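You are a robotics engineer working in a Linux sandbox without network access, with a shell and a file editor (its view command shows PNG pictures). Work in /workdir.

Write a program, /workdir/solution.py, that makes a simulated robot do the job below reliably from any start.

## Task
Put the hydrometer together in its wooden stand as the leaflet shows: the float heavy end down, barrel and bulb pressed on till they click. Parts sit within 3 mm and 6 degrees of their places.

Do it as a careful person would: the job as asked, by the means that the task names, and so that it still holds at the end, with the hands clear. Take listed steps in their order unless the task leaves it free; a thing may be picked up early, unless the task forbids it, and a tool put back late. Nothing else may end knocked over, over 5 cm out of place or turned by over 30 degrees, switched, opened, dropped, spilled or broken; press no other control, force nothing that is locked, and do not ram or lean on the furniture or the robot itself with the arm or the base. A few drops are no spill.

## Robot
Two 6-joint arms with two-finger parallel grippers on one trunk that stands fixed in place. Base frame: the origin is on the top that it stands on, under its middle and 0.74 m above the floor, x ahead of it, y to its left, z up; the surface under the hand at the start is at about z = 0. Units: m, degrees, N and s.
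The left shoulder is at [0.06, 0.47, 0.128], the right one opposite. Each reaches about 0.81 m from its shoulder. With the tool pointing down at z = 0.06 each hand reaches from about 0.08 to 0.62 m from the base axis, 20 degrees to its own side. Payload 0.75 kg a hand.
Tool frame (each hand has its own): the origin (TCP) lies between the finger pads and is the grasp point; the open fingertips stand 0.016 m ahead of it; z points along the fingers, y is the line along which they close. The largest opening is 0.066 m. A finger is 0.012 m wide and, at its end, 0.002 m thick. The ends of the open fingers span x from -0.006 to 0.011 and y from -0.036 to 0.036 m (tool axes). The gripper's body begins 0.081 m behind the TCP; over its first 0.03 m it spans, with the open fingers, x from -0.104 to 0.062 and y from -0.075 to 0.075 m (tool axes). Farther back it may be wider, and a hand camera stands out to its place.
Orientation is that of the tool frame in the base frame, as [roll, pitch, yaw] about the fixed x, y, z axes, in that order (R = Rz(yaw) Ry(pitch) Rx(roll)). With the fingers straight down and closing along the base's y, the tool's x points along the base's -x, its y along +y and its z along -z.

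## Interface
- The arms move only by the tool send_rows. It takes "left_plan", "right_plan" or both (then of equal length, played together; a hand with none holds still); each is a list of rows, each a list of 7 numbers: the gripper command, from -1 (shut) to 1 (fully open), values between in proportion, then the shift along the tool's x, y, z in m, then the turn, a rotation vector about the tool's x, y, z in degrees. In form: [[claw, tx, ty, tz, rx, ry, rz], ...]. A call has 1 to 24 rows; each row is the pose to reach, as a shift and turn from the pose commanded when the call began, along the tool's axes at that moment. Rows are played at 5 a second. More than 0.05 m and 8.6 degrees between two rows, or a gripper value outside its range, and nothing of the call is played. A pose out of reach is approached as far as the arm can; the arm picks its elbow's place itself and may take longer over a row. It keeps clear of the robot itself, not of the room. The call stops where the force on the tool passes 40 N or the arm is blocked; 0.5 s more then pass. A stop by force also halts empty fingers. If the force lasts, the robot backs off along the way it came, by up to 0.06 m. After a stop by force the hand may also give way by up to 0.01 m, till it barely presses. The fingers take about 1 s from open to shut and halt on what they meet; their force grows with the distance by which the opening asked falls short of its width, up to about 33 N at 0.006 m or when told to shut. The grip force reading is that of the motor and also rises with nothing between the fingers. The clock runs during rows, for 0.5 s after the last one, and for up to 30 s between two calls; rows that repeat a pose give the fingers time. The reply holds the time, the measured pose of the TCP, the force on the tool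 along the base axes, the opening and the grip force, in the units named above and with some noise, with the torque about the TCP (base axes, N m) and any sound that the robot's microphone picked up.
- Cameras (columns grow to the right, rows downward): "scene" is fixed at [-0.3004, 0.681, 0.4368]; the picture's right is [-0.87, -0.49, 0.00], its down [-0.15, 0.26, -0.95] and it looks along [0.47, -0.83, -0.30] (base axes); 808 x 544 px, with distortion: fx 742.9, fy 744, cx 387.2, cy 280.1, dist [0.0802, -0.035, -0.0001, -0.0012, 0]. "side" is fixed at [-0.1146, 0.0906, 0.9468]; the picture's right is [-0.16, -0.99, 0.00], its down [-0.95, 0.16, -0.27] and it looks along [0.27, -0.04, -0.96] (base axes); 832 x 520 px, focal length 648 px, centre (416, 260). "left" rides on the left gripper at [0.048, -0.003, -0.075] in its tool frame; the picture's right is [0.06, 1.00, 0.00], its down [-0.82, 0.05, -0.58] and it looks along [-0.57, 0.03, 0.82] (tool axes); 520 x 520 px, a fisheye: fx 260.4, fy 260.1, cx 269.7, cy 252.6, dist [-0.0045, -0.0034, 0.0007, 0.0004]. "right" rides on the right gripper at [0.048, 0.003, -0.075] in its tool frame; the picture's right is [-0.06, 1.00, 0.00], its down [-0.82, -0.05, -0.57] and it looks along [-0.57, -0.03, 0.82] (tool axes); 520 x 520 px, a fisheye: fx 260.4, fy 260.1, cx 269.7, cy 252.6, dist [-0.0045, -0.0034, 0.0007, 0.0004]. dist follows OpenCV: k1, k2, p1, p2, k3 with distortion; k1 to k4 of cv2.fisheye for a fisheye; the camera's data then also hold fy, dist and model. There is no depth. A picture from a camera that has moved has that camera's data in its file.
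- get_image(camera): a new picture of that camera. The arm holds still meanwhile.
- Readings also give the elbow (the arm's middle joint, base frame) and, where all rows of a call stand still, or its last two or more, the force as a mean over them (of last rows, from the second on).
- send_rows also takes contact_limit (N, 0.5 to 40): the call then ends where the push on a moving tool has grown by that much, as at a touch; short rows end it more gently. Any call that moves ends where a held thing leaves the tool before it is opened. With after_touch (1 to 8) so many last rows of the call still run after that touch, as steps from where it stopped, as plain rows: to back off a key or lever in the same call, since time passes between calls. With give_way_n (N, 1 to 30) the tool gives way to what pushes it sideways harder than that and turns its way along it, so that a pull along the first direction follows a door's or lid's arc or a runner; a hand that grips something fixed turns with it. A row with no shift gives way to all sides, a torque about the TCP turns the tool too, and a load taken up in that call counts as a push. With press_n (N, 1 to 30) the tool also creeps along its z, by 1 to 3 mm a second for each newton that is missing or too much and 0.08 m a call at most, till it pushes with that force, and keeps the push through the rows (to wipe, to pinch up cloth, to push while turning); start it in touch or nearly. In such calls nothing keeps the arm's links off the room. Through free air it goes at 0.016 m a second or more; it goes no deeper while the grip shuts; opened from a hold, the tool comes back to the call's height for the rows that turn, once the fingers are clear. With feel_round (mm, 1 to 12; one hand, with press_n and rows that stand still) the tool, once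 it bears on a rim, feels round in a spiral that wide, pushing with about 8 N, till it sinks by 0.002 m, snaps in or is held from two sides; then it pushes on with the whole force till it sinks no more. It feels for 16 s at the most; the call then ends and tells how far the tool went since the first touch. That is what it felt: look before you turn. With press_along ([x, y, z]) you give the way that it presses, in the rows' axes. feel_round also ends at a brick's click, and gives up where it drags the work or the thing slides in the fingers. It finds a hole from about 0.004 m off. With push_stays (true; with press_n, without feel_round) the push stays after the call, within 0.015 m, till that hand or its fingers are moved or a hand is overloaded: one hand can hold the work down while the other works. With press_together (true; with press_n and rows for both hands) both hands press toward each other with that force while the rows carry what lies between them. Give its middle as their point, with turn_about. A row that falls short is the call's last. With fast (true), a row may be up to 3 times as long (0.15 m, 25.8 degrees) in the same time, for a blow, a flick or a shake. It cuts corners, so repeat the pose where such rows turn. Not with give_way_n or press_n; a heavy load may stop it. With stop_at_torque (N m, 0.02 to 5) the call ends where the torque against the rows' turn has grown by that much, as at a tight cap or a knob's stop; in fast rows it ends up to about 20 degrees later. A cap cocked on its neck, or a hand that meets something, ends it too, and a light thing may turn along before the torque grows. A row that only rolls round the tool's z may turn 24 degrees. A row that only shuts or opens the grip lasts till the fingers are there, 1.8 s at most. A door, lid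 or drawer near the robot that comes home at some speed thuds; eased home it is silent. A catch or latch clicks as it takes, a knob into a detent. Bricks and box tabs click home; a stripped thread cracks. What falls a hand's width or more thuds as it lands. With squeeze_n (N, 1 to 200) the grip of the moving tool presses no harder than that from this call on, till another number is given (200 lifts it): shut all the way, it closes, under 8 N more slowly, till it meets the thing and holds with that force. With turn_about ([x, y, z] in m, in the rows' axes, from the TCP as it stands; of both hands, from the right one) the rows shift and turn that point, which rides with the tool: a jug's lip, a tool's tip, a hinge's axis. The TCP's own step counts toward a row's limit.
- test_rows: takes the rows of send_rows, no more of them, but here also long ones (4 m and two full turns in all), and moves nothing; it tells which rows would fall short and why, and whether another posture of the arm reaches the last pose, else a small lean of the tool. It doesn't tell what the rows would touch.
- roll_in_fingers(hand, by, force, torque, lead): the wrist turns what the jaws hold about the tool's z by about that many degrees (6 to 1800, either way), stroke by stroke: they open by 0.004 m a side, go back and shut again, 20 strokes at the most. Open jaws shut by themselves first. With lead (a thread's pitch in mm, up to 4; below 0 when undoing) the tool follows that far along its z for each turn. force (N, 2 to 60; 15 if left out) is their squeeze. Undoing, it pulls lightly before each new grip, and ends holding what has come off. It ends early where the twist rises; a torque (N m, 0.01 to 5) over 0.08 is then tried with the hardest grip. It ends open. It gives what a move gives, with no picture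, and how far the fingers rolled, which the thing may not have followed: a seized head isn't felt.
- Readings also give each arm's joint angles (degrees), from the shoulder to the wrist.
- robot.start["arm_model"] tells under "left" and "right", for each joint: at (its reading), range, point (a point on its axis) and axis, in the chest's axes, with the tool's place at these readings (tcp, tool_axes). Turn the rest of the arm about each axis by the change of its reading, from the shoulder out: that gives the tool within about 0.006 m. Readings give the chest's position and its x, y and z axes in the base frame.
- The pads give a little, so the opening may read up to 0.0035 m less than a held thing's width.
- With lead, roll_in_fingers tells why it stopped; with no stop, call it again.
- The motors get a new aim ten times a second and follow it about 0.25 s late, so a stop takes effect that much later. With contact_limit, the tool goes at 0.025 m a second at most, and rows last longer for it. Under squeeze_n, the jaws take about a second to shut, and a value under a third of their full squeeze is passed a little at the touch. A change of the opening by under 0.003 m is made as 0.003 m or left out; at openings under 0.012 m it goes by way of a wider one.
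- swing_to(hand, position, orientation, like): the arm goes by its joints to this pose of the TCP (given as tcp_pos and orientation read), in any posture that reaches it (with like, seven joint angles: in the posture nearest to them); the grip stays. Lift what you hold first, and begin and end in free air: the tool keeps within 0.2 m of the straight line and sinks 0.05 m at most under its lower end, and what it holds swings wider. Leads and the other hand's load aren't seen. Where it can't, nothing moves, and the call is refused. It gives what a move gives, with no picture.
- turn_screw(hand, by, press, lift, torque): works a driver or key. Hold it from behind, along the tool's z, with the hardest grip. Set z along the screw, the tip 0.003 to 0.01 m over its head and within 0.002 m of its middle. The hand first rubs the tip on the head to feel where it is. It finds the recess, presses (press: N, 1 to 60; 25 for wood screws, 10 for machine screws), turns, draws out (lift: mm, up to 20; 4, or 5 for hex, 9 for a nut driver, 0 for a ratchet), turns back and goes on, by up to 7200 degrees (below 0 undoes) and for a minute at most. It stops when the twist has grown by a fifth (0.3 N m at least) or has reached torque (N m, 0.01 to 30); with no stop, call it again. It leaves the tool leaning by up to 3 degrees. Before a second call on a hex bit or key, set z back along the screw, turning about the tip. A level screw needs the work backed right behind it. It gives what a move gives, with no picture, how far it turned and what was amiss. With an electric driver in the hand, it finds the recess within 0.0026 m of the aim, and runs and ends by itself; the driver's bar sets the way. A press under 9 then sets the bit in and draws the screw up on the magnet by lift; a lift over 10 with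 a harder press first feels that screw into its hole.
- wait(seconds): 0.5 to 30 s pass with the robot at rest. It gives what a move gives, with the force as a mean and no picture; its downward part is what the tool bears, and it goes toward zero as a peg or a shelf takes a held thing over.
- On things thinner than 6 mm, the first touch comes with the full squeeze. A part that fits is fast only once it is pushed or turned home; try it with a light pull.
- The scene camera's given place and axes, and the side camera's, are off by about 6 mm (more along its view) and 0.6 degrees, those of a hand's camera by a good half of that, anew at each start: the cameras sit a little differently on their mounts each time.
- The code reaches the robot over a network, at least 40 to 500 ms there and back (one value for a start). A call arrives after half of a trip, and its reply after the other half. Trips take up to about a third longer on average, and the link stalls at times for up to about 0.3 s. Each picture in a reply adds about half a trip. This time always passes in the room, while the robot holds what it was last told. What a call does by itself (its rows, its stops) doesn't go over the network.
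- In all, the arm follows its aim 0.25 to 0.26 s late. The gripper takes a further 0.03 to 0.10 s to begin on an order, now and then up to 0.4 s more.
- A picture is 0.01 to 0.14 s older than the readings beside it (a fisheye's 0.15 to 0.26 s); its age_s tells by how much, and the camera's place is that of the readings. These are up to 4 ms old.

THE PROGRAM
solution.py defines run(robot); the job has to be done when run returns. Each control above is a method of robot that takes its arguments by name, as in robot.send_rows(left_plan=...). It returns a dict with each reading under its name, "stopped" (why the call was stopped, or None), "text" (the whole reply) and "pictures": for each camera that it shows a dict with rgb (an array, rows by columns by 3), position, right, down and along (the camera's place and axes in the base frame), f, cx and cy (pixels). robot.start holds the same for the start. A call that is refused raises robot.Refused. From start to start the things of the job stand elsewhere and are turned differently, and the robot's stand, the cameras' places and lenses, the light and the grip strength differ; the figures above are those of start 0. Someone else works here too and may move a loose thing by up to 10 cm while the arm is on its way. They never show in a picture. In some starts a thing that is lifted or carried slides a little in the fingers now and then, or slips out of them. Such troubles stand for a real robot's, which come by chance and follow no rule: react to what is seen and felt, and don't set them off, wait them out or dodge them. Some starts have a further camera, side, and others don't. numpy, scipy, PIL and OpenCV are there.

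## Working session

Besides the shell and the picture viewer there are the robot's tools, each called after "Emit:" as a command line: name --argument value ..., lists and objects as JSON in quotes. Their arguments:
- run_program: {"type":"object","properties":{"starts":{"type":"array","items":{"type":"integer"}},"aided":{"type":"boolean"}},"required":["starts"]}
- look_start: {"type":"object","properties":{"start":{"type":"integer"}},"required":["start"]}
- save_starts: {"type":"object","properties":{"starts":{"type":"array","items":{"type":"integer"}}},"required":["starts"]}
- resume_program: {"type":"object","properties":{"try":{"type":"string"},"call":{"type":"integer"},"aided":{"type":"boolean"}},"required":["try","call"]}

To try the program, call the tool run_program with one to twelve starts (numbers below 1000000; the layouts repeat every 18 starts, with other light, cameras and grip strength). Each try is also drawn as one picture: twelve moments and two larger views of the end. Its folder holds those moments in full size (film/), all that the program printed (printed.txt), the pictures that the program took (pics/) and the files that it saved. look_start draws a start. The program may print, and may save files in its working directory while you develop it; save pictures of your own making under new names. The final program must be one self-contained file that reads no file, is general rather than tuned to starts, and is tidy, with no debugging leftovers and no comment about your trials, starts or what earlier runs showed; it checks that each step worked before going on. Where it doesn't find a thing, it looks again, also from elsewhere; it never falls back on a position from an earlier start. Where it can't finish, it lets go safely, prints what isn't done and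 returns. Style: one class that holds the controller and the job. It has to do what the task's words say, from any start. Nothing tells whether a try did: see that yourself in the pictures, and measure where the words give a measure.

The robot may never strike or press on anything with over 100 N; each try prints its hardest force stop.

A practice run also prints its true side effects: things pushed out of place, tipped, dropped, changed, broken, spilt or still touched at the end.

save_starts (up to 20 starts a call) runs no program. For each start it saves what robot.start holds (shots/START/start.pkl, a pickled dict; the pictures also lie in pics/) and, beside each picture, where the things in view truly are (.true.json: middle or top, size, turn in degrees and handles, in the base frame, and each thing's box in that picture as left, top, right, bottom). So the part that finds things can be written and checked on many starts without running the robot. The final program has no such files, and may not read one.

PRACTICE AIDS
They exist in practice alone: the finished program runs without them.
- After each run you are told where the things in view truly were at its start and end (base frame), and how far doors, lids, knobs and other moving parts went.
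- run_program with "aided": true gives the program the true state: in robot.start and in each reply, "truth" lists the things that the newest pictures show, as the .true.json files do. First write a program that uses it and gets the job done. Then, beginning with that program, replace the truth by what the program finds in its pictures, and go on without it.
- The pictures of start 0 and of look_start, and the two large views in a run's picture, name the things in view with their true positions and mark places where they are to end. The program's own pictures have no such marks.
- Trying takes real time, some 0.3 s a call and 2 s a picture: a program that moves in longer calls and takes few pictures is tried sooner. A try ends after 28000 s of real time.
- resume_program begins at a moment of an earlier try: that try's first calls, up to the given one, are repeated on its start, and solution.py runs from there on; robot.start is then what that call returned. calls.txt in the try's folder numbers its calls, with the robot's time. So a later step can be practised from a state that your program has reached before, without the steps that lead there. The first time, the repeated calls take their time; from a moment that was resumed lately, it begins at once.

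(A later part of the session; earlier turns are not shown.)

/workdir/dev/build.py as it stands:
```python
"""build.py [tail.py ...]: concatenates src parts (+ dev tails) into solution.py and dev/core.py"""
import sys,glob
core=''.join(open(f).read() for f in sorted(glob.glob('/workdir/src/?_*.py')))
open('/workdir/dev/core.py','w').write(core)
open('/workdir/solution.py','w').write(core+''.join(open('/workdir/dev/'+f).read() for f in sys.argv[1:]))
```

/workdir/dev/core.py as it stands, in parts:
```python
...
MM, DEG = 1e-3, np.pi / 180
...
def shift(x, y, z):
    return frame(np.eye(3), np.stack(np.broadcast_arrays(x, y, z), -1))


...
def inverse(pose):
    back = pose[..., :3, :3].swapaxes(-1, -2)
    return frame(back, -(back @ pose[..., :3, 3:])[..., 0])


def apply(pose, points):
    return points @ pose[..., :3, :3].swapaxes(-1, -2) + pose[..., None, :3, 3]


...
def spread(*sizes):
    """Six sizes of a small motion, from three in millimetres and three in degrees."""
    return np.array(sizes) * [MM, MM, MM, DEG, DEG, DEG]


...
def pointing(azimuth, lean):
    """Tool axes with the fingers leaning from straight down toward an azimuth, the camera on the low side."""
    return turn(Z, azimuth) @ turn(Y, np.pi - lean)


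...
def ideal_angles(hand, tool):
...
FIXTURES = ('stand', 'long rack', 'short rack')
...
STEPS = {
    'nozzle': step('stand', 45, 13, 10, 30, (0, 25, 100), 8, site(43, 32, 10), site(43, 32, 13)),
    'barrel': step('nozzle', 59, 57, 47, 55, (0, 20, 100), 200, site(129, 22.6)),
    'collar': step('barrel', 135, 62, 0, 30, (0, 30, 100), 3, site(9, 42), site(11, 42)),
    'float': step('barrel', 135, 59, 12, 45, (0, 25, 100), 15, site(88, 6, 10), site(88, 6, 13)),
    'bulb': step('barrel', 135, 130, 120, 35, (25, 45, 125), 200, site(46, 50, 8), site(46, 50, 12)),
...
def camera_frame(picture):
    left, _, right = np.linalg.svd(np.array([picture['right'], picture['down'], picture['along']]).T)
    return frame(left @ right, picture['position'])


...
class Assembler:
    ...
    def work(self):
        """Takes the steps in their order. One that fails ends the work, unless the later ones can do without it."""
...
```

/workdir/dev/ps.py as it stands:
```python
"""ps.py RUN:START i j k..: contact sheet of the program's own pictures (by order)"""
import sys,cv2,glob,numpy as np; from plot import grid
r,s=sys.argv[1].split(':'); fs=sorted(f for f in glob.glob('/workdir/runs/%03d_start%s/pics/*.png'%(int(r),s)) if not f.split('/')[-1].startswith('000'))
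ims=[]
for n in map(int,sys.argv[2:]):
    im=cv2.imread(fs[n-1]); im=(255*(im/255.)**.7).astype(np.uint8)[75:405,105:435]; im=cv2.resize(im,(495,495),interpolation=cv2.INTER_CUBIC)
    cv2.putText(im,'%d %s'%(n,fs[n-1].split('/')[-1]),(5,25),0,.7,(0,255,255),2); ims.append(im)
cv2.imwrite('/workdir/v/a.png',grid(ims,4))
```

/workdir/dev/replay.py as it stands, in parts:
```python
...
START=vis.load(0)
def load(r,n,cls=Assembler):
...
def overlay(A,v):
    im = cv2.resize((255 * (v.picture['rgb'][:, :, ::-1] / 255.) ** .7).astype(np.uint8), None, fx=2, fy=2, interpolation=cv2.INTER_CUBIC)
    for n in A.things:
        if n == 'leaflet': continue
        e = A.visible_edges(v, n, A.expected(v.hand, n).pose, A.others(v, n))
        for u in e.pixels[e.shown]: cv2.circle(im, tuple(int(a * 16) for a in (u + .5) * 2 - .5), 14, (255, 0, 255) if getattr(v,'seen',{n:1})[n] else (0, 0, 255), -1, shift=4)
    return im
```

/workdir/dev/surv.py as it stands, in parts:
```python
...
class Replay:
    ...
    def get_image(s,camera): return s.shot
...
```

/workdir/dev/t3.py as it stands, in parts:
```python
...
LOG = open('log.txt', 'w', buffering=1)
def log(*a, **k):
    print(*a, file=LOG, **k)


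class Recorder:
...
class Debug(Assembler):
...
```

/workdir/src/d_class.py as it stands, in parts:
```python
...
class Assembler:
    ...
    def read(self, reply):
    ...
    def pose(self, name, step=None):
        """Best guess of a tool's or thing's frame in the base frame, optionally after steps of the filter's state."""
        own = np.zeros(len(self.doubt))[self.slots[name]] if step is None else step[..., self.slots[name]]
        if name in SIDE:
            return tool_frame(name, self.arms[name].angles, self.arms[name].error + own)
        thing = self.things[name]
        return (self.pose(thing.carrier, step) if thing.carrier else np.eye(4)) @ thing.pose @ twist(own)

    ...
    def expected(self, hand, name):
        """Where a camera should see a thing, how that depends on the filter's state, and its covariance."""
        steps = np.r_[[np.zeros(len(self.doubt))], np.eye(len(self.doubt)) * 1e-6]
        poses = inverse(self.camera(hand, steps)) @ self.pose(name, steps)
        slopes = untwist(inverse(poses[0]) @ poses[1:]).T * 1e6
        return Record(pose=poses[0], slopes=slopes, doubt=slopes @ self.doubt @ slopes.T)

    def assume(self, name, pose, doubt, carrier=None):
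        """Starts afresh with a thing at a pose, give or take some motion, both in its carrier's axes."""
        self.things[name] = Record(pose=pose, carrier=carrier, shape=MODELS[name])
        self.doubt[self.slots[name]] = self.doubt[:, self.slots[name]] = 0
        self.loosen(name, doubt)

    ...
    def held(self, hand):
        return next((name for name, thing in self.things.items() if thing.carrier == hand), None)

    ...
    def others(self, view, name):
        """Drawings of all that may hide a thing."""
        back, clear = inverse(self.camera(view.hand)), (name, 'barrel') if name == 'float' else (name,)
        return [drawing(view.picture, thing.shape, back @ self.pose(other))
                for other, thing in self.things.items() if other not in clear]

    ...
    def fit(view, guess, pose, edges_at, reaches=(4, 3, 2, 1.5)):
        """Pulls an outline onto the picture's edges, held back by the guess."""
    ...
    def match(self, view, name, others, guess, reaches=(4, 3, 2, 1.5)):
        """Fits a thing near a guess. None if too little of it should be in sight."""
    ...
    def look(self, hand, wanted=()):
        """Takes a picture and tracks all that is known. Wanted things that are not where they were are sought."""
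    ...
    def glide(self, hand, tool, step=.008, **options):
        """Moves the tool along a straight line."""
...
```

View /workdir/v/a.png

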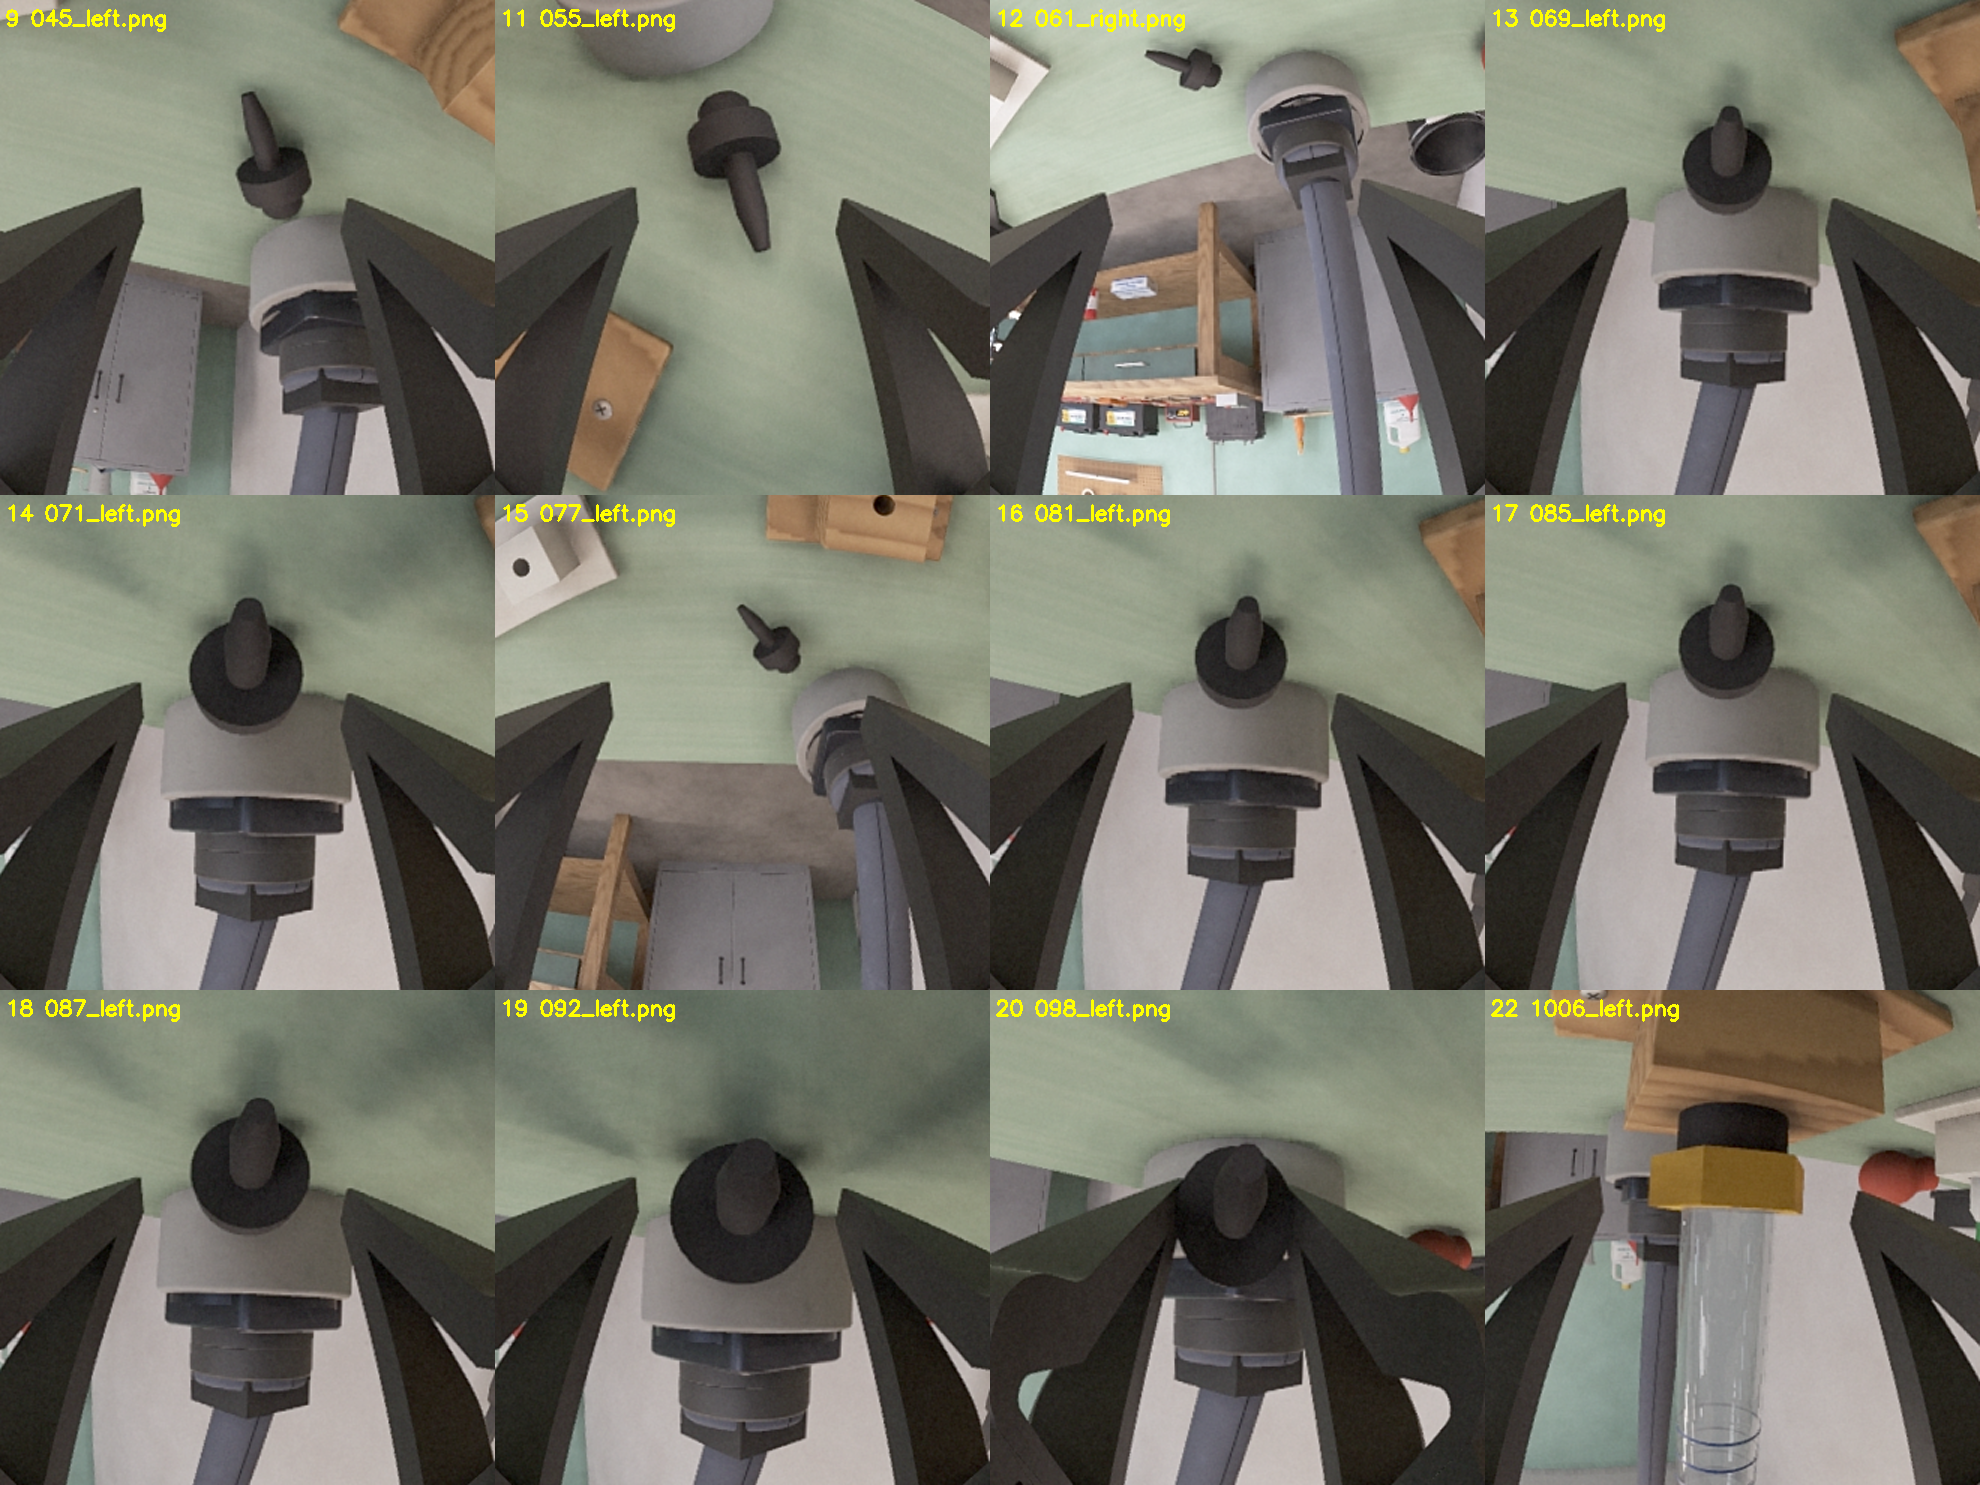

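```bash
cd /workdir/dev; sed -i "s|fs=sorted(f for f in glob.glob('/workdir/runs/%03d_start%s/pics/\*.png'%(int(r),s)) if not f.split('/')\[-1\].startswith('000'))|fs=sorted((f for f in glob.glob('/workdir/runs/%03d_start%s/pics/*.png'%(int(r),s)) if not f.split('/')[-1].startswith('000')),key=lambda f:int(f.split('/')[-1].split('_')[0]))|" ps.py; python ps.py 55:245 21 22 23 24 26 27 28 29 30 31 32 60
```

```text
(no output)
```

View /workdir/v/a.png

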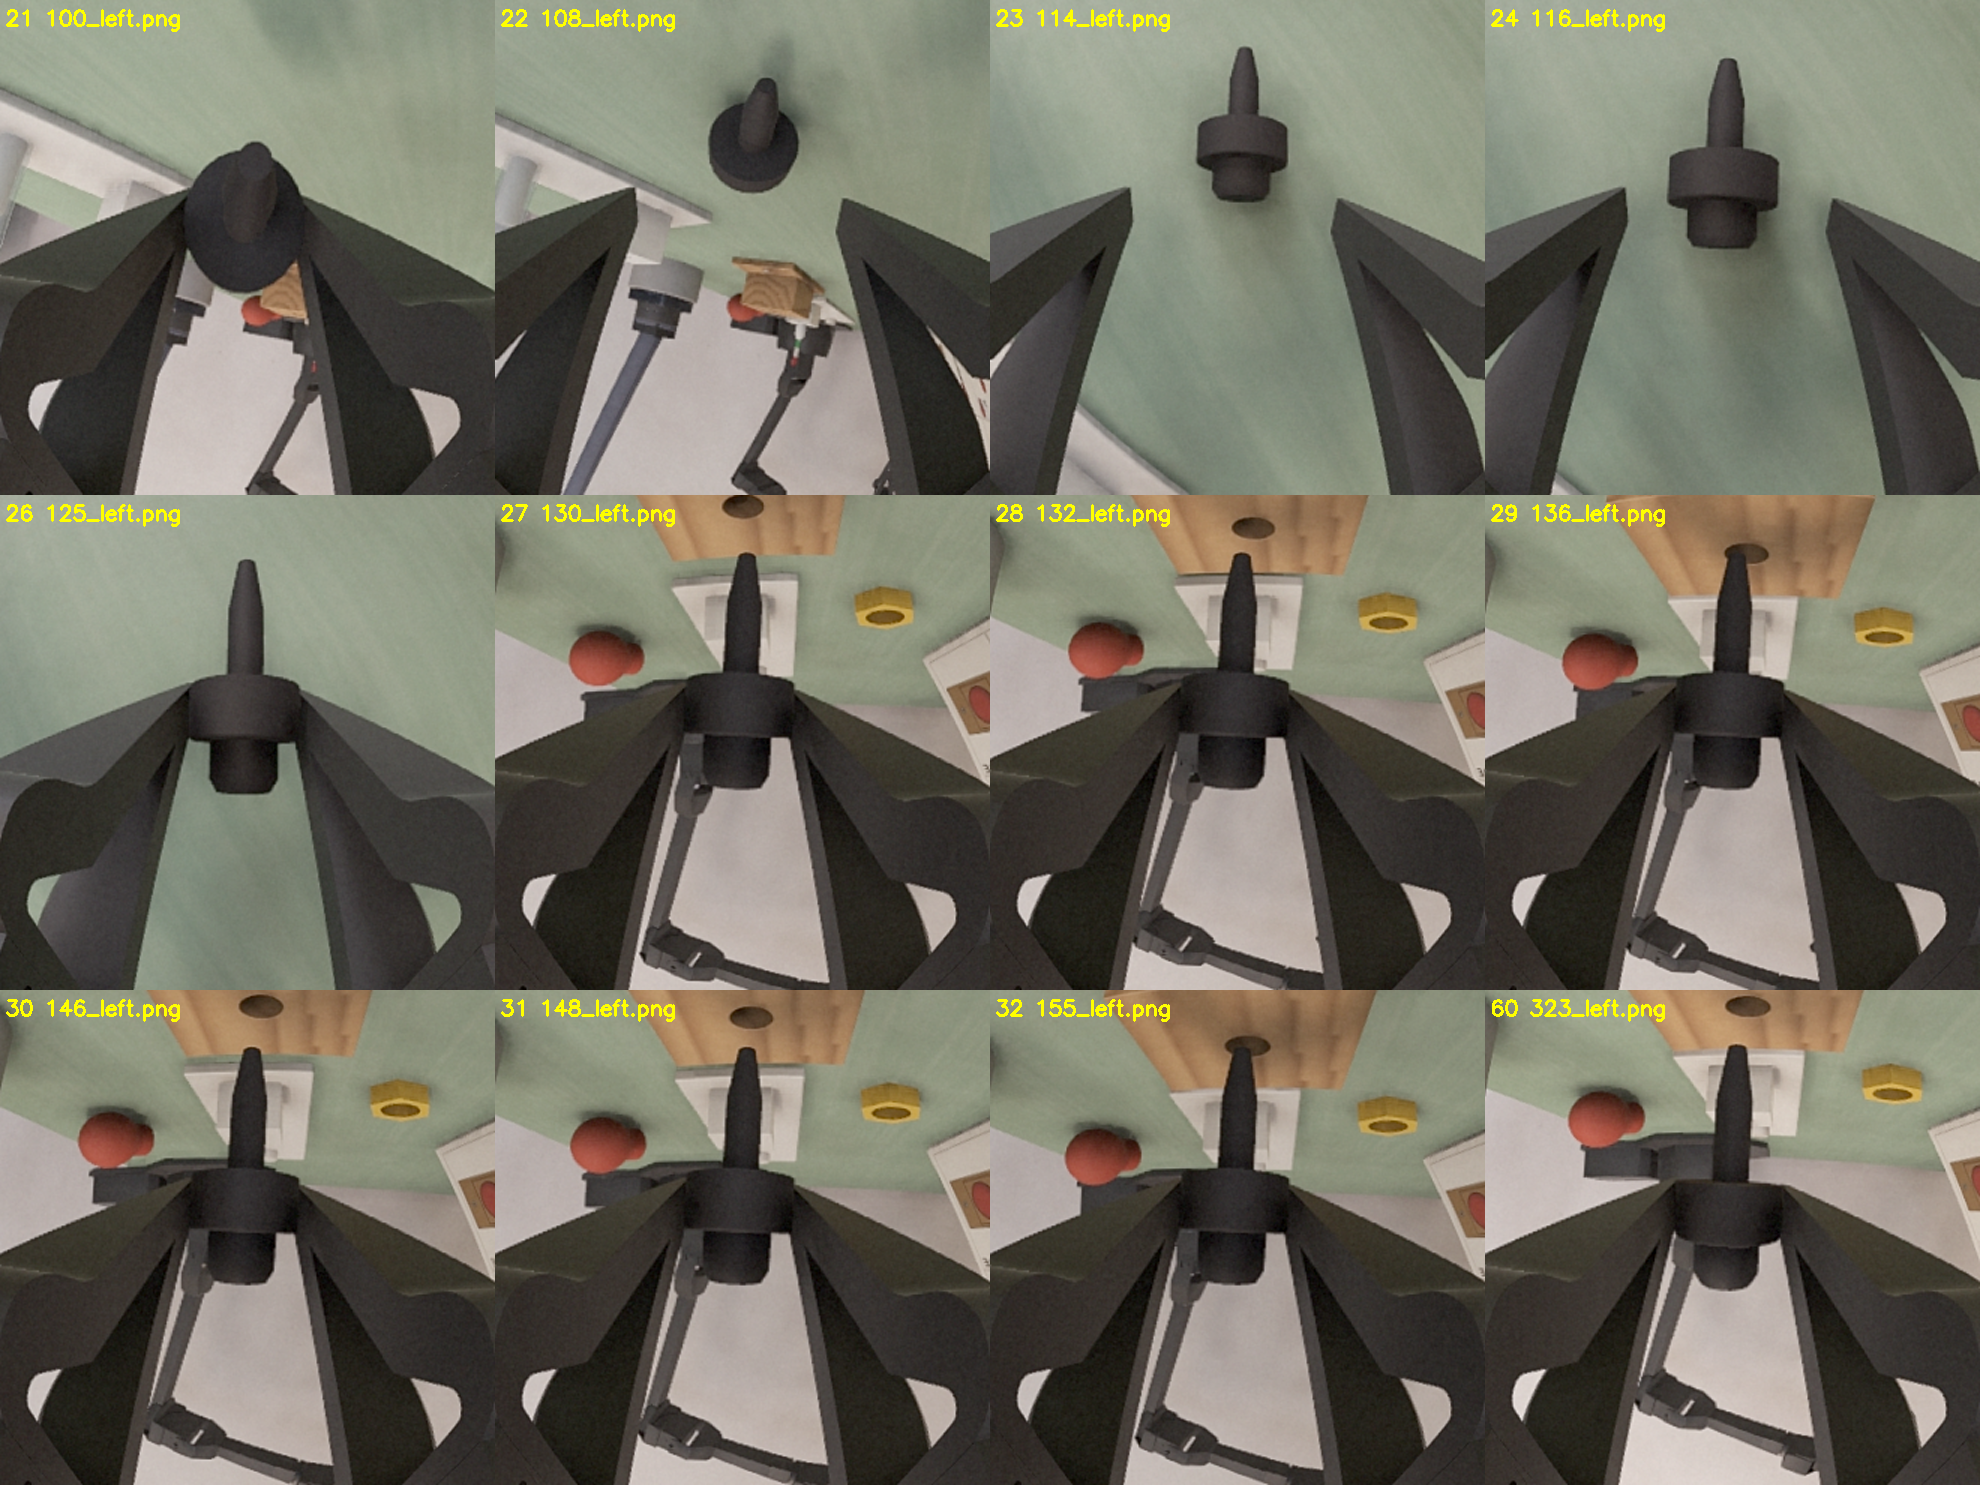

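```bash
cd /workdir; python dev/build.py t3.py
```

```text
(no output)
```

Emit:
run_program --starts '[245]' --aided true

```text
start 245: the program ran to its end; ended at 467 s after 306 calls; force stops 0; side effects: none; picture: runs/056_start245/film.png
truly, at the start (base frame, m): rubber nozzle middle [0.098, 0.093, 0.03], turned 42.0 degrees; yellow collar middle [0.262, -0.138, 0.007], turned -44.0 degrees; striped float middle [0.16, -0.135, 0.056], turned -90.0 degrees; clear barrel middle [0.118, 0.313, 0.076], turned -72.0 degrees; red rubber bulb middle [0.032, -0.191, 0.023], turned -67.0 degrees; leaflet middle [0.458, -0.069, 0.133], turned -98.0 degrees; long drying rack middle [0.16, -0.22, 0.02], turned -90.0 degrees; drying rack middle [0.132, 0.27, 0.025], turned -72.0 degrees
truly, at the end (base frame, m): rubber nozzle middle [0.181, 0.02, 0.04], turned 101.0 degrees; yellow collar middle [0.181, 0.02, 0.064], turned -29.0 degrees; striped float middle [0.181, 0.019, 0.117], turned -117.0 degrees; clear barrel middle [0.181, 0.02, 0.125], turned 9.0 degrees; red rubber bulb middle [0.181, 0.02, 0.213], turned -100.0 degrees; drying rack middle [0.131, 0.271, 0.025], turned -72.0 degrees; long drying rack middle [0.16, -0.221, 0.02], turned -90.0 degrees; leaflet middle [0.458, -0.069, 0.133], turned -98.0 degrees
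The hydrometer is assembled.
```

```bash
cd /workdir/dev; grep -c "> find" ../runs/056_start245/log.txt; sed -n 110,116p ../runs/055_start245/calls.txt; cat > t15.py <<'EOF'


def run(robot):
    """Fresh survey from a resumed moment (hands empty)."""
    R = Recorder(robot); R.start = pickle.load(open('/workdir/shots/0/start.pkl', 'rb'))
    A = Debug(R); t = time.process_time()
    for arm in A.arms.values(): arm.angles = None
    A.read(robot.wait(seconds=.5))
    for hand, arm in A.arms.items():
        arm.aim = arm.angles.copy()
        if A.pose(hand)[2, 3] < .2: A.glide(hand, shift(0, 0, .1) @ A.pose(hand))
    mount = A.mount
    class Stop(BaseException): pass
    def only(name):
        if name != 'nozzle' or A.setbacks > 1: raise Stop
        return mount(name)
    A.mount = only
    try:
        A.work()
    except Stop: pass
    except Exception:
        traceback.print_exc(); traceback.print_exc(file=LOG)
    log('END calls', R.calls, 'time', R.time, 'looks', A.count, 'cpu %.0f' % (time.process_time() - t), A.done)
EOF
python build.py t3.py t15.py
```

```text
2
110 239.3 s get_image
111 240.7 s send_rows
112 241.7 s send_rows
113 242.7 s send_rows
114 243.7 s send_rows
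115 244.7 s send_rows
116 245.7 s send_rows
```

Emit:
resume_program --try "055_start245" --call 113 --aided true

```text
start 245: the program ran to its end; ended at 393 s after 73 calls; force stops 0; side effects: none; picture: runs/057_start245/film.png
truly, at the start (base frame, m): rubber nozzle middle [0.098, 0.093, 0.03], turned 42.0 degrees; yellow collar middle [0.262, -0.138, 0.007], turned -44.0 degrees; striped float middle [0.16, -0.135, 0.056], turned -90.0 degrees; clear barrel middle [0.118, 0.313, 0.076], turned -72.0 degrees; red rubber bulb middle [0.032, -0.191, 0.023], turned -67.0 degrees; leaflet middle [0.458, -0.069, 0.133], turned -98.0 degrees; long drying rack middle [0.16, -0.22, 0.02], turned -90.0 degrees; drying rack middle [0.132, 0.27, 0.025], turned -72.0 degrees
truly, at the end (base frame, m): rubber nozzle middle [0.179, 0.02, 0.04], turned -66.0 degrees; yellow collar middle [0.262, -0.138, 0.007], turned -44.0 degrees; striped float middle [0.16, -0.135, 0.056], turned -90.0 degrees; clear barrel middle [0.118, 0.313, 0.076], turned -72.0 degrees; red rubber bulb middle [0.032, -0.191, 0.023], turned -67.0 degrees; long drying rack middle [0.16, -0.22, 0.02], turned -90.0 degrees; leaflet middle [0.458, -0.069, 0.133], turned -98.0 degrees; drying rack middle [0.132, 0.27, 0.025], turned -72.0 degrees
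```

```bash
cd /workdir; grep -A40 "> pick nozzle" runs/057_start245/log.txt | cut -c1-150; echo; echo "lying-nozzle grips in earlier aided logs:"; for f in runs/0{2[89],3*,4*,5*}_*/log.txt; do awk -v f=$(basename $(dirname $f)) '/grip nozzle/{g=$0} /> enter .* nozzle/{split(g,a,"lean "); split(a[2],b," "); if (b[1]>=50) {p=1; n=0; e=""; l=b[1]}} p&&/ err /{n++; sub(/.* err /,""); e=$0} p&&/> slide_down|TROUBLE/{print f,"lean",l,"looks",n,e; p=0}' $f; done | cut -c1-120 | tail -30
```

```text
> pick nozzle c30 t327
  grip nozzle () right c5.6 site 43/0 lean 75 az 145 open 52 at [177.7  -6.   18. ]
  L9 c35 r sta+ lr+ noz+0.62/0 flo+1.00/0
  L10 c37 r sta+ lr+ noz+0.61/0 flo+1.00/0
  L11 c40 r sta+ lr+ noz+0.55/0 flo+0.92/0
  L12 c45 r sta+ lr+ noz+0.88/2 err [8.7 8.7 3.2] tilt 92.3/91.0
> insert right nozzle c45 t355
  > enter right nozzle c45 t355
    L13 c48 r sta+ sr+ noz+0.77/1 bar+0.77/1 err [9.4 5.3 0.4] tilt 0.2/1.0
    L14 c50 r sta+ sr+ noz+0.77/1 bar+0.81/0 err [ 8.7  5.4 -0.1] tilt 0.2/0.0
    L15 c57 r sta+ sr+ noz+0.78/0 bar+0.83/0 err [9.8 5.4 0.2] tilt 0.8/1.0
    . foot nozzle [ 0.1 -1.2  0.7] F 2.0
    . foot nozzle [ 0.2 -1.1 -1.9] F 1.3
    . foot nozzle [ 0.2 -1.3 -4.6] F 2.1
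    . foot nozzle [-0.2 -0.9 -6.9] F 3.4
  > slide_down right nozzle c61 t378
  > confirm right nozzle c71 t392
    L16 c72 r sta+ sr+ noz+0.92/1 bar+0.85/0
END calls 72 time 392.4 looks 16 cpu 21 ['nozzle']

lying-nozzle grips in earlier aided logs:
029_start154 lean 65 looks 3 [-5.4  2.3  1.5] tilt 0.2/2.0
046_start194 lean 70 looks 3 [4.6 1.1 0.3] tilt 0.7/2.0
047_start205 lean 70 looks 3 [ 5.1 -6.9  0.7] tilt 0.2/1.0
049_start201 lean 65 looks 3 [-9.5  0.6  0.7] tilt 0.2/2.0
049_start208 lean 55 looks 3 [-1.9  0.8  1.4] tilt 0.6/2.0
049_start209 lean 70 looks 3 [8.5 6.5 1. ] tilt 0.7/1.0
050_start200 lean 55 looks 3 [-9.5  5.6  1.3] tilt 0.1/1.0
052_start212 lean 75 looks 0 
054_start226 lean 60 looks 0 
057_start245 lean 75 looks 3 [9.8 5.4 0.2] tilt 0.8/1.0
```

```bash
cd /workdir; cat > solution.py <<'EOF'
def run(robot):
    r = robot.get_image(camera='left')
    for t in r['truth']:
        if 'nozzle' in t['name']: print(t)
    r = robot.wait(seconds=.5)
    print(r['left_tcp_pos'], r['left_orientation'], r['left_width'], r['left_contact_force'])
EOF
sed -n 132,150p runs/055_start245/calls.txt | tr '\n' ';'
```

```text
132 261.2 s send_rows;133 262.2 s send_rows;134 264.2 s send_rows;135 265.4 s send_rows;136 265.5 s get_image;137 267.0 s send_rows;138 267.1 s get_image;139 268.4 s send_rows;140 269.4 s send_rows;141 270.4 s send_rows;142 271.4 s send_rows;143 272.4 s send_rows;144 273.4 s send_rows;145 274.4 s send_rows;146 275.3 s send_rows;147 275.4 s get_image;148 276.8 s send_rows;149 277.8 s send_rows;150 278.8 s send_rows;
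```

Emit:
resume_program --try "055_start245" --call 138 --aided true

```text
start 245: the program ran to its end; ended at 269 s after 2 calls; force stops 0; side effects: hy nozzle is still touched; picture: runs/058_start245/film.png
truly, at the start (base frame, m): rubber nozzle middle [0.098, 0.093, 0.03], turned 42.0 degrees; yellow collar middle [0.262, -0.138, 0.007], turned -44.0 degrees; striped float middle [0.16, -0.135, 0.056], turned -90.0 degrees; clear barrel middle [0.118, 0.313, 0.076], turned -72.0 degrees; red rubber bulb middle [0.032, -0.191, 0.023], turned -67.0 degrees; leaflet middle [0.458, -0.069, 0.133], turned -98.0 degrees; long drying rack middle [0.16, -0.22, 0.02], turned -90.0 degrees; drying rack middle [0.132, 0.27, 0.025], turned -72.0 degrees
truly, at the end (base frame, m): rubber nozzle middle [0.18, 0.023, 0.087], turned 54.0 degrees; yellow collar middle [0.262, -0.138, 0.007], turned -44.0 degrees; striped float middle [0.16, -0.135, 0.056], turned -90.0 degrees; clear barrel middle [0.118, 0.313, 0.076], turned -72.0 degrees; red rubber bulb middle [0.032, -0.191, 0.023], turned -67.0 degrees; drying rack middle [0.132, 0.27, 0.025], turned -72.0 degrees; long drying rack middle [0.16, -0.22, 0.02], turned -90.0 degrees; leaflet middle [0.458, -0.069, 0.133], turned -98.0 degrees
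{'name': 'rubber nozzle', 'centre': [0.18, 0.024, 0.087], 'size': [0.032, 0.032, 0.059], 'yaw': 54.0, 'tilt': 4, 'foot_top_z': [0.056, 0.118]}
[0.1933, 0.0327, 0.1218] [-176.9, 59.8, 86.0] 0.0253 [-2.5, 4.1, 1.3]
```

```bash
cd /workdir; sed -n 147,185p runs/055_start245/calls.txt | awk '{printf "%s:%s ", $1, substr($4,1,1)}'; echo; cat runs/058_start245/pics/*left.json | head -c 900
```

```text
147:g 148:s 149:s 150:s 151:s 152:s 153:s 154:s 155:g 156:s 157:g 158:s 159:s 160:s 161:s 162:s 163:g 164:s 165:s 166:s 167:s 168:s 169:s 170:s 171:s 172:g 173:s 174:g 175:s 176:s 177:s 178:s 179:g 180:s 181:s 182:s 183:s 184:s 185:s 
{"position": [0.2008, 0.1217, 0.1182], "right": [0.993, -0.0862, -0.0816], "down": [0.0883, 0.0769, 0.9931], "along": [-0.0793, -0.9933, 0.084], "f": 260.4, "cx": 269.7, "cy": 252.6, "fy": 260.1, "dist": [-0.0045, -0.0034, 0.0007, 0.0004], "model": "fisheye", "age_s": 0.176}{"position": [0.2008, 0.1216, 0.1183], "right": [0.993, -0.0862, -0.0815], "down": [0.0882, 0.077, 0.9931], "along": [-0.0793, -0.9933, 0.0841], "f": 260.4, "cx": 269.7, "cy": 252.6, "fy": 260.1, "dist": [-0.0045, -0.0034, 0.0007, 0.0004], "model": "fisheye", "age_s": 0.185}
```

Emit:
resume_program --try "055_start245" --call 152 --aided true

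```text
start 245: the program ran to its end; ended at 282 s after 2 calls; force stops 0; side effects: hy nozzle is still touched; picture: runs/059_start245/film.png
truly, at the start (base frame, m): rubber nozzle middle [0.098, 0.093, 0.03], turned 42.0 degrees; yellow collar middle [0.262, -0.138, 0.007], turned -44.0 degrees; striped float middle [0.16, -0.135, 0.056], turned -90.0 degrees; clear barrel middle [0.118, 0.313, 0.076], turned -72.0 degrees; red rubber bulb middle [0.032, -0.191, 0.023], turned -67.0 degrees; leaflet middle [0.458, -0.069, 0.133], turned -98.0 degrees; long drying rack middle [0.16, -0.22, 0.02], turned -90.0 degrees; drying rack middle [0.132, 0.27, 0.025], turned -72.0 degrees
truly, at the end (base frame, m): rubber nozzle middle [0.178, 0.021, 0.073], turned 53.0 degrees; yellow collar middle [0.262, -0.138, 0.007], turned -44.0 degrees; striped float middle [0.16, -0.135, 0.056], turned -90.0 degrees; clear barrel middle [0.118, 0.313, 0.076], turned -72.0 degrees; red rubber bulb middle [0.032, -0.191, 0.023], turned -67.0 degrees; long drying rack middle [0.16, -0.22, 0.02], turned -90.0 degrees; drying rack middle [0.132, 0.27, 0.025], turned -72.0 degrees; leaflet middle [0.458, -0.069, 0.133], turned -98.0 degrees
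{'name': 'rubber nozzle', 'centre': [0.178, 0.021, 0.073], 'size': [0.032, 0.032, 0.059], 'yaw': 53.0, 'tilt': 9, 'foot_top_z': [0.041, 0.106]}
[0.1927, 0.0297, 0.1074] [-177.8, 61.6, 85.3] 0.0253 [-1.4, -3.1, 10.1]
```

```bash
cd /workdir; python dev/build.py; cd dev; ls ../runs/058_start245/pics; cat > nz2.py <<'EOF'
from replay import *
import json
from PIL import Image
def pic(f):
    p=json.load(open(f[:-4]+'.json')); p['rgb']=np.array(Image.open(f).convert('RGB')); return p
def setup(p,tcp,ori,width):
    A=Assembler(Record(start=START,get_image=lambda camera:{'pictures':{camera:p}}))
    arm=A.arms['left']; tool=camera_frame(p)@inverse(arm.mount)
    arm.angles=ideal_angles('left',tool); arm.opening,arm.squeeze,arm.site=width,8,STEPS['nozzle'].sites[0]
    return A,arm
for run in ('058','059'):
    f=sorted(glob.glob('/workdir/runs/%s_start245/pics/*left.png'%run))[-1]; p=pic(f)
    ims=[]
    for lean in (45,52,59,66,73,80):
        A,arm=setup(p,0,0,.0253)
        A0,_=load('56:245',7); A.things={k:v for k,v in A0.things.items() if k in FIXTURES+('bulb','collar')}
        A.doubt=A0.doubt; arm.error=A0.arms['left'].error.copy(); arm.table=A0.arms['left'].table; A.doubt[A.slots['nozzle']]=A.doubt[:,A.slots['nozzle']]=0
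        s=arm.site; A.assume('nozzle',inverse(s.place@pointing(0,lean*DEG)@inverse(s.pad)),spread(1.5,.5,1.5,.7,3,.7),'left')
        out=[]
        for k in range(3):
            v=A.look('left'); T=A.pose('nozzle'); S=A.pose('stand'); held=A.things['nozzle'].pose
            g=A.expected('left','nozzle'); fit=A.match(v,'nozzle',A.others(v,'nozzle'),g)
            out.append('lean %.1f sup %.2f'%(np.degrees(np.arctan2(-held[X,Z],-held[Z,Z])),fit.support))
        print(run,lean,v.seen['stand'],v.seen['nozzle'],out[0],'|',out[2],'tilt %.1f'%np.degrees(np.arccos(T[2,2])),'tip',(T-S)[:3,3]/MM,'mid',(apply(T,np.array([[0,0,.0295]]))[0]-S[:3,3])/MM, 'sd %.1f'%np.degrees(np.sqrt(np.diag(g.doubt)[3:5].max())))
        if lean in (45,59,80): ims.append(overlay(A,v)[150:690,350:710])
    if run=='058': cv2.imwrite('/workdir/v/a.png',cv2.resize(np.hstack(ims),None,fx=1.4,fy=1.4))
EOF
python nz2.py
```

```text
168_left.json
168_left.png
169_left.json
169_left.png
058 45 True True lean 59.5 sup 0.92 | lean 59.5 sup 0.92 tilt 2.9 tip [ 1.   7.9 58.8] mid [ 0.4  6.5 88.2] sd 0.3
058 52 True True lean 58.4 sup 0.90 | lean 58.5 sup 0.91 tilt 2.0 tip [ 0.8  5.8 58.8] mid [ 0.3  4.9 88.3] sd 0.3
058 59 True True lean 59.3 sup 0.94 | lean 59.5 sup 0.93 tilt 2.9 tip [ 1.   7.4 58.8] mid [ 0.4  6.1 88.3] sd 0.3
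058 66 True True lean 59.7 sup 0.93 | lean 59.6 sup 0.93 tilt 3.0 tip [ 1.   7.8 58.8] mid [ 0.4  6.4 88.3] sd 0.3
058 73 True True lean 59.3 sup 0.93 | lean 59.5 sup 0.93 tilt 2.9 tip [ 1.   7.7 58.8] mid [ 0.4  6.3 88.3] sd 0.3
058 80 True True lean 76.4 sup 0.56 | lean 59.3 sup 0.93 tilt 2.7 tip [ 0.9  7.2 58.8] mid [ 0.4  5.9 88.3] sd 0.4
059 45 True True lean 65.0 sup 0.78 | lean 65.1 sup 0.78 tilt 6.7 tip [-1.4  5.5 45.1] mid [-2.2  2.1 74.4] sd 0.4
059 52 True True lean 64.9 sup 0.79 | lean 65.0 sup 0.78 tilt 6.6 tip [-1.4  5.5 45. ] mid [-2.2  2.1 74.3] sd 0.4
059 59 True True lean 64.7 sup 0.79 | lean 64.9 sup 0.79 tilt 6.6 tip [-1.4  5.5 45.1] mid [-2.1  2.2 74.4] sd 0.4
059 66 True True lean 65.4 sup 0.79 | lean 65.2 sup 0.79 tilt 6.9 tip [-1.4  5.6 45.1] mid [-2.2  2.1 74.4] sd 0.4
059 73 True True lean 70.0 sup 0.76 | lean 69.6 sup 0.76 tilt 11.2 tip [-0.8 10.7 45.3] mid [-1.8  5.1 74.3] sd 0.5
059 80 True True lean 72.3 sup 0.74 | lean 70.9 sup 0.75 tilt 12.5 tip [-0.8 11.2 45.6] mid [-1.8  4.8 74.4] sd 0.7
```

View /workdir/v/a.png

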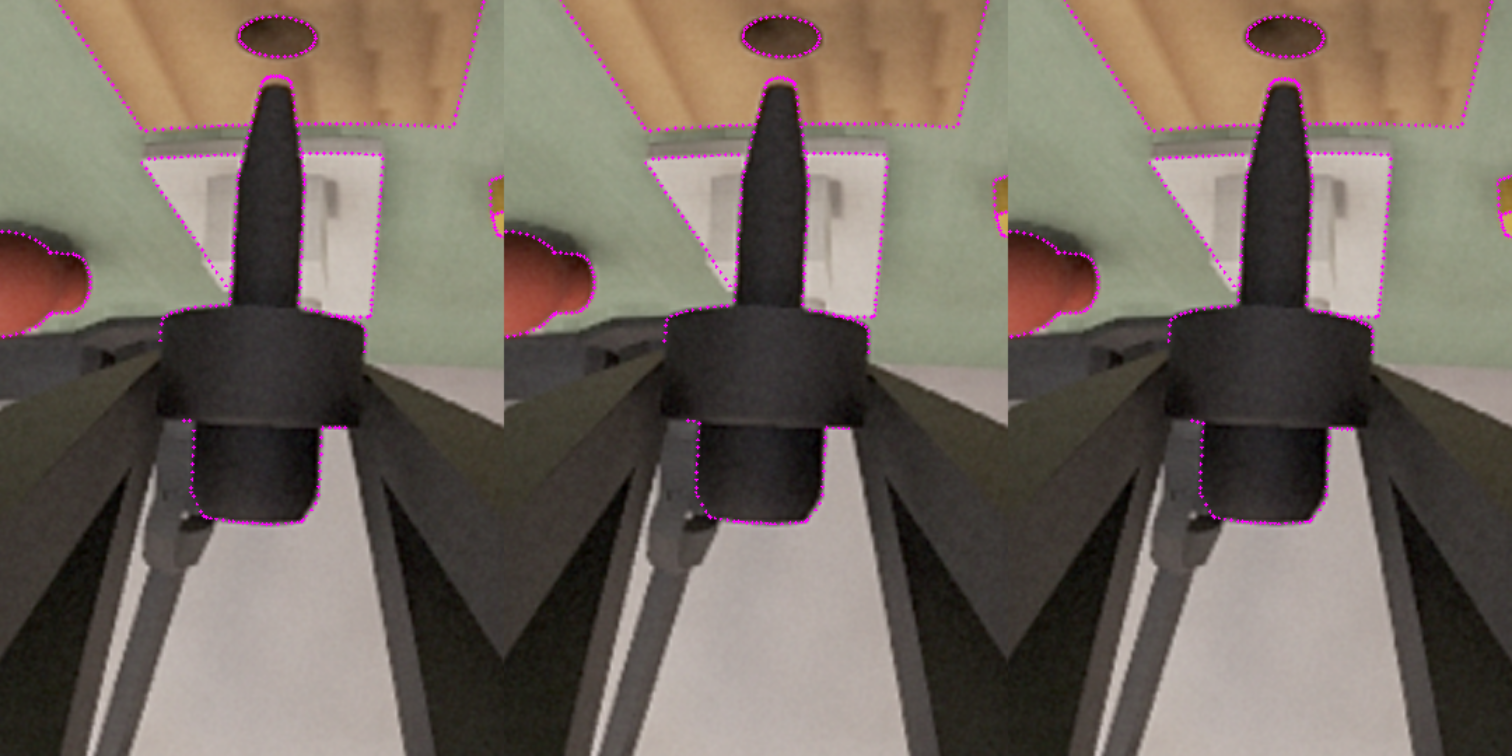

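```bash
cd /workdir; cat > dev/pk.py <<'EOF'
import glob,re,collections,sys
T=collections.defaultdict(collections.Counter); odd=[]
for f in sorted(sum((glob.glob('/workdir/runs/%s_*/log.txt'%p) for p in sys.argv[1:]),[])):
    name=None
    for l in open(f):
        m=re.match(r'(\s*)> enter \w+ (\w+)',l)
        if m: name,ind,n=m[2],len(m[1]),0; continue
        if name:
            if len(l)-len(l.lstrip())<=ind and '!!' not in l and not l.startswith('DROP'):
                if n: T[name][(n+2)//3]+=1
                if n>6: odd.append((f.split('/')[-2],name,(n+2)//3))
                name=None
            elif re.match(r'\s*L\d',l): n+=1
for k,v in T.items(): print(k,sorted(v.items()))
print(odd)
EOF
python dev/pk.py '029' '03?' '04?' '05?'
```

```text
nozzle [(1, 91)]
barrel [(1, 89), (2, 1)]
collar [(1, 91)]
float [(1, 85), (2, 1)]
bulb [(1, 96), (2, 5), (3, 4), (4, 1), (5, 1)]
[('032_start167', 'bulb', 3), ('036_start167', 'bulb', 5), ('038_start169', 'bulb', 3), ('052_start216', 'bulb', 3), ('053_start213', 'bulb', 4), ('054_start234', 'bulb', 3)]
```

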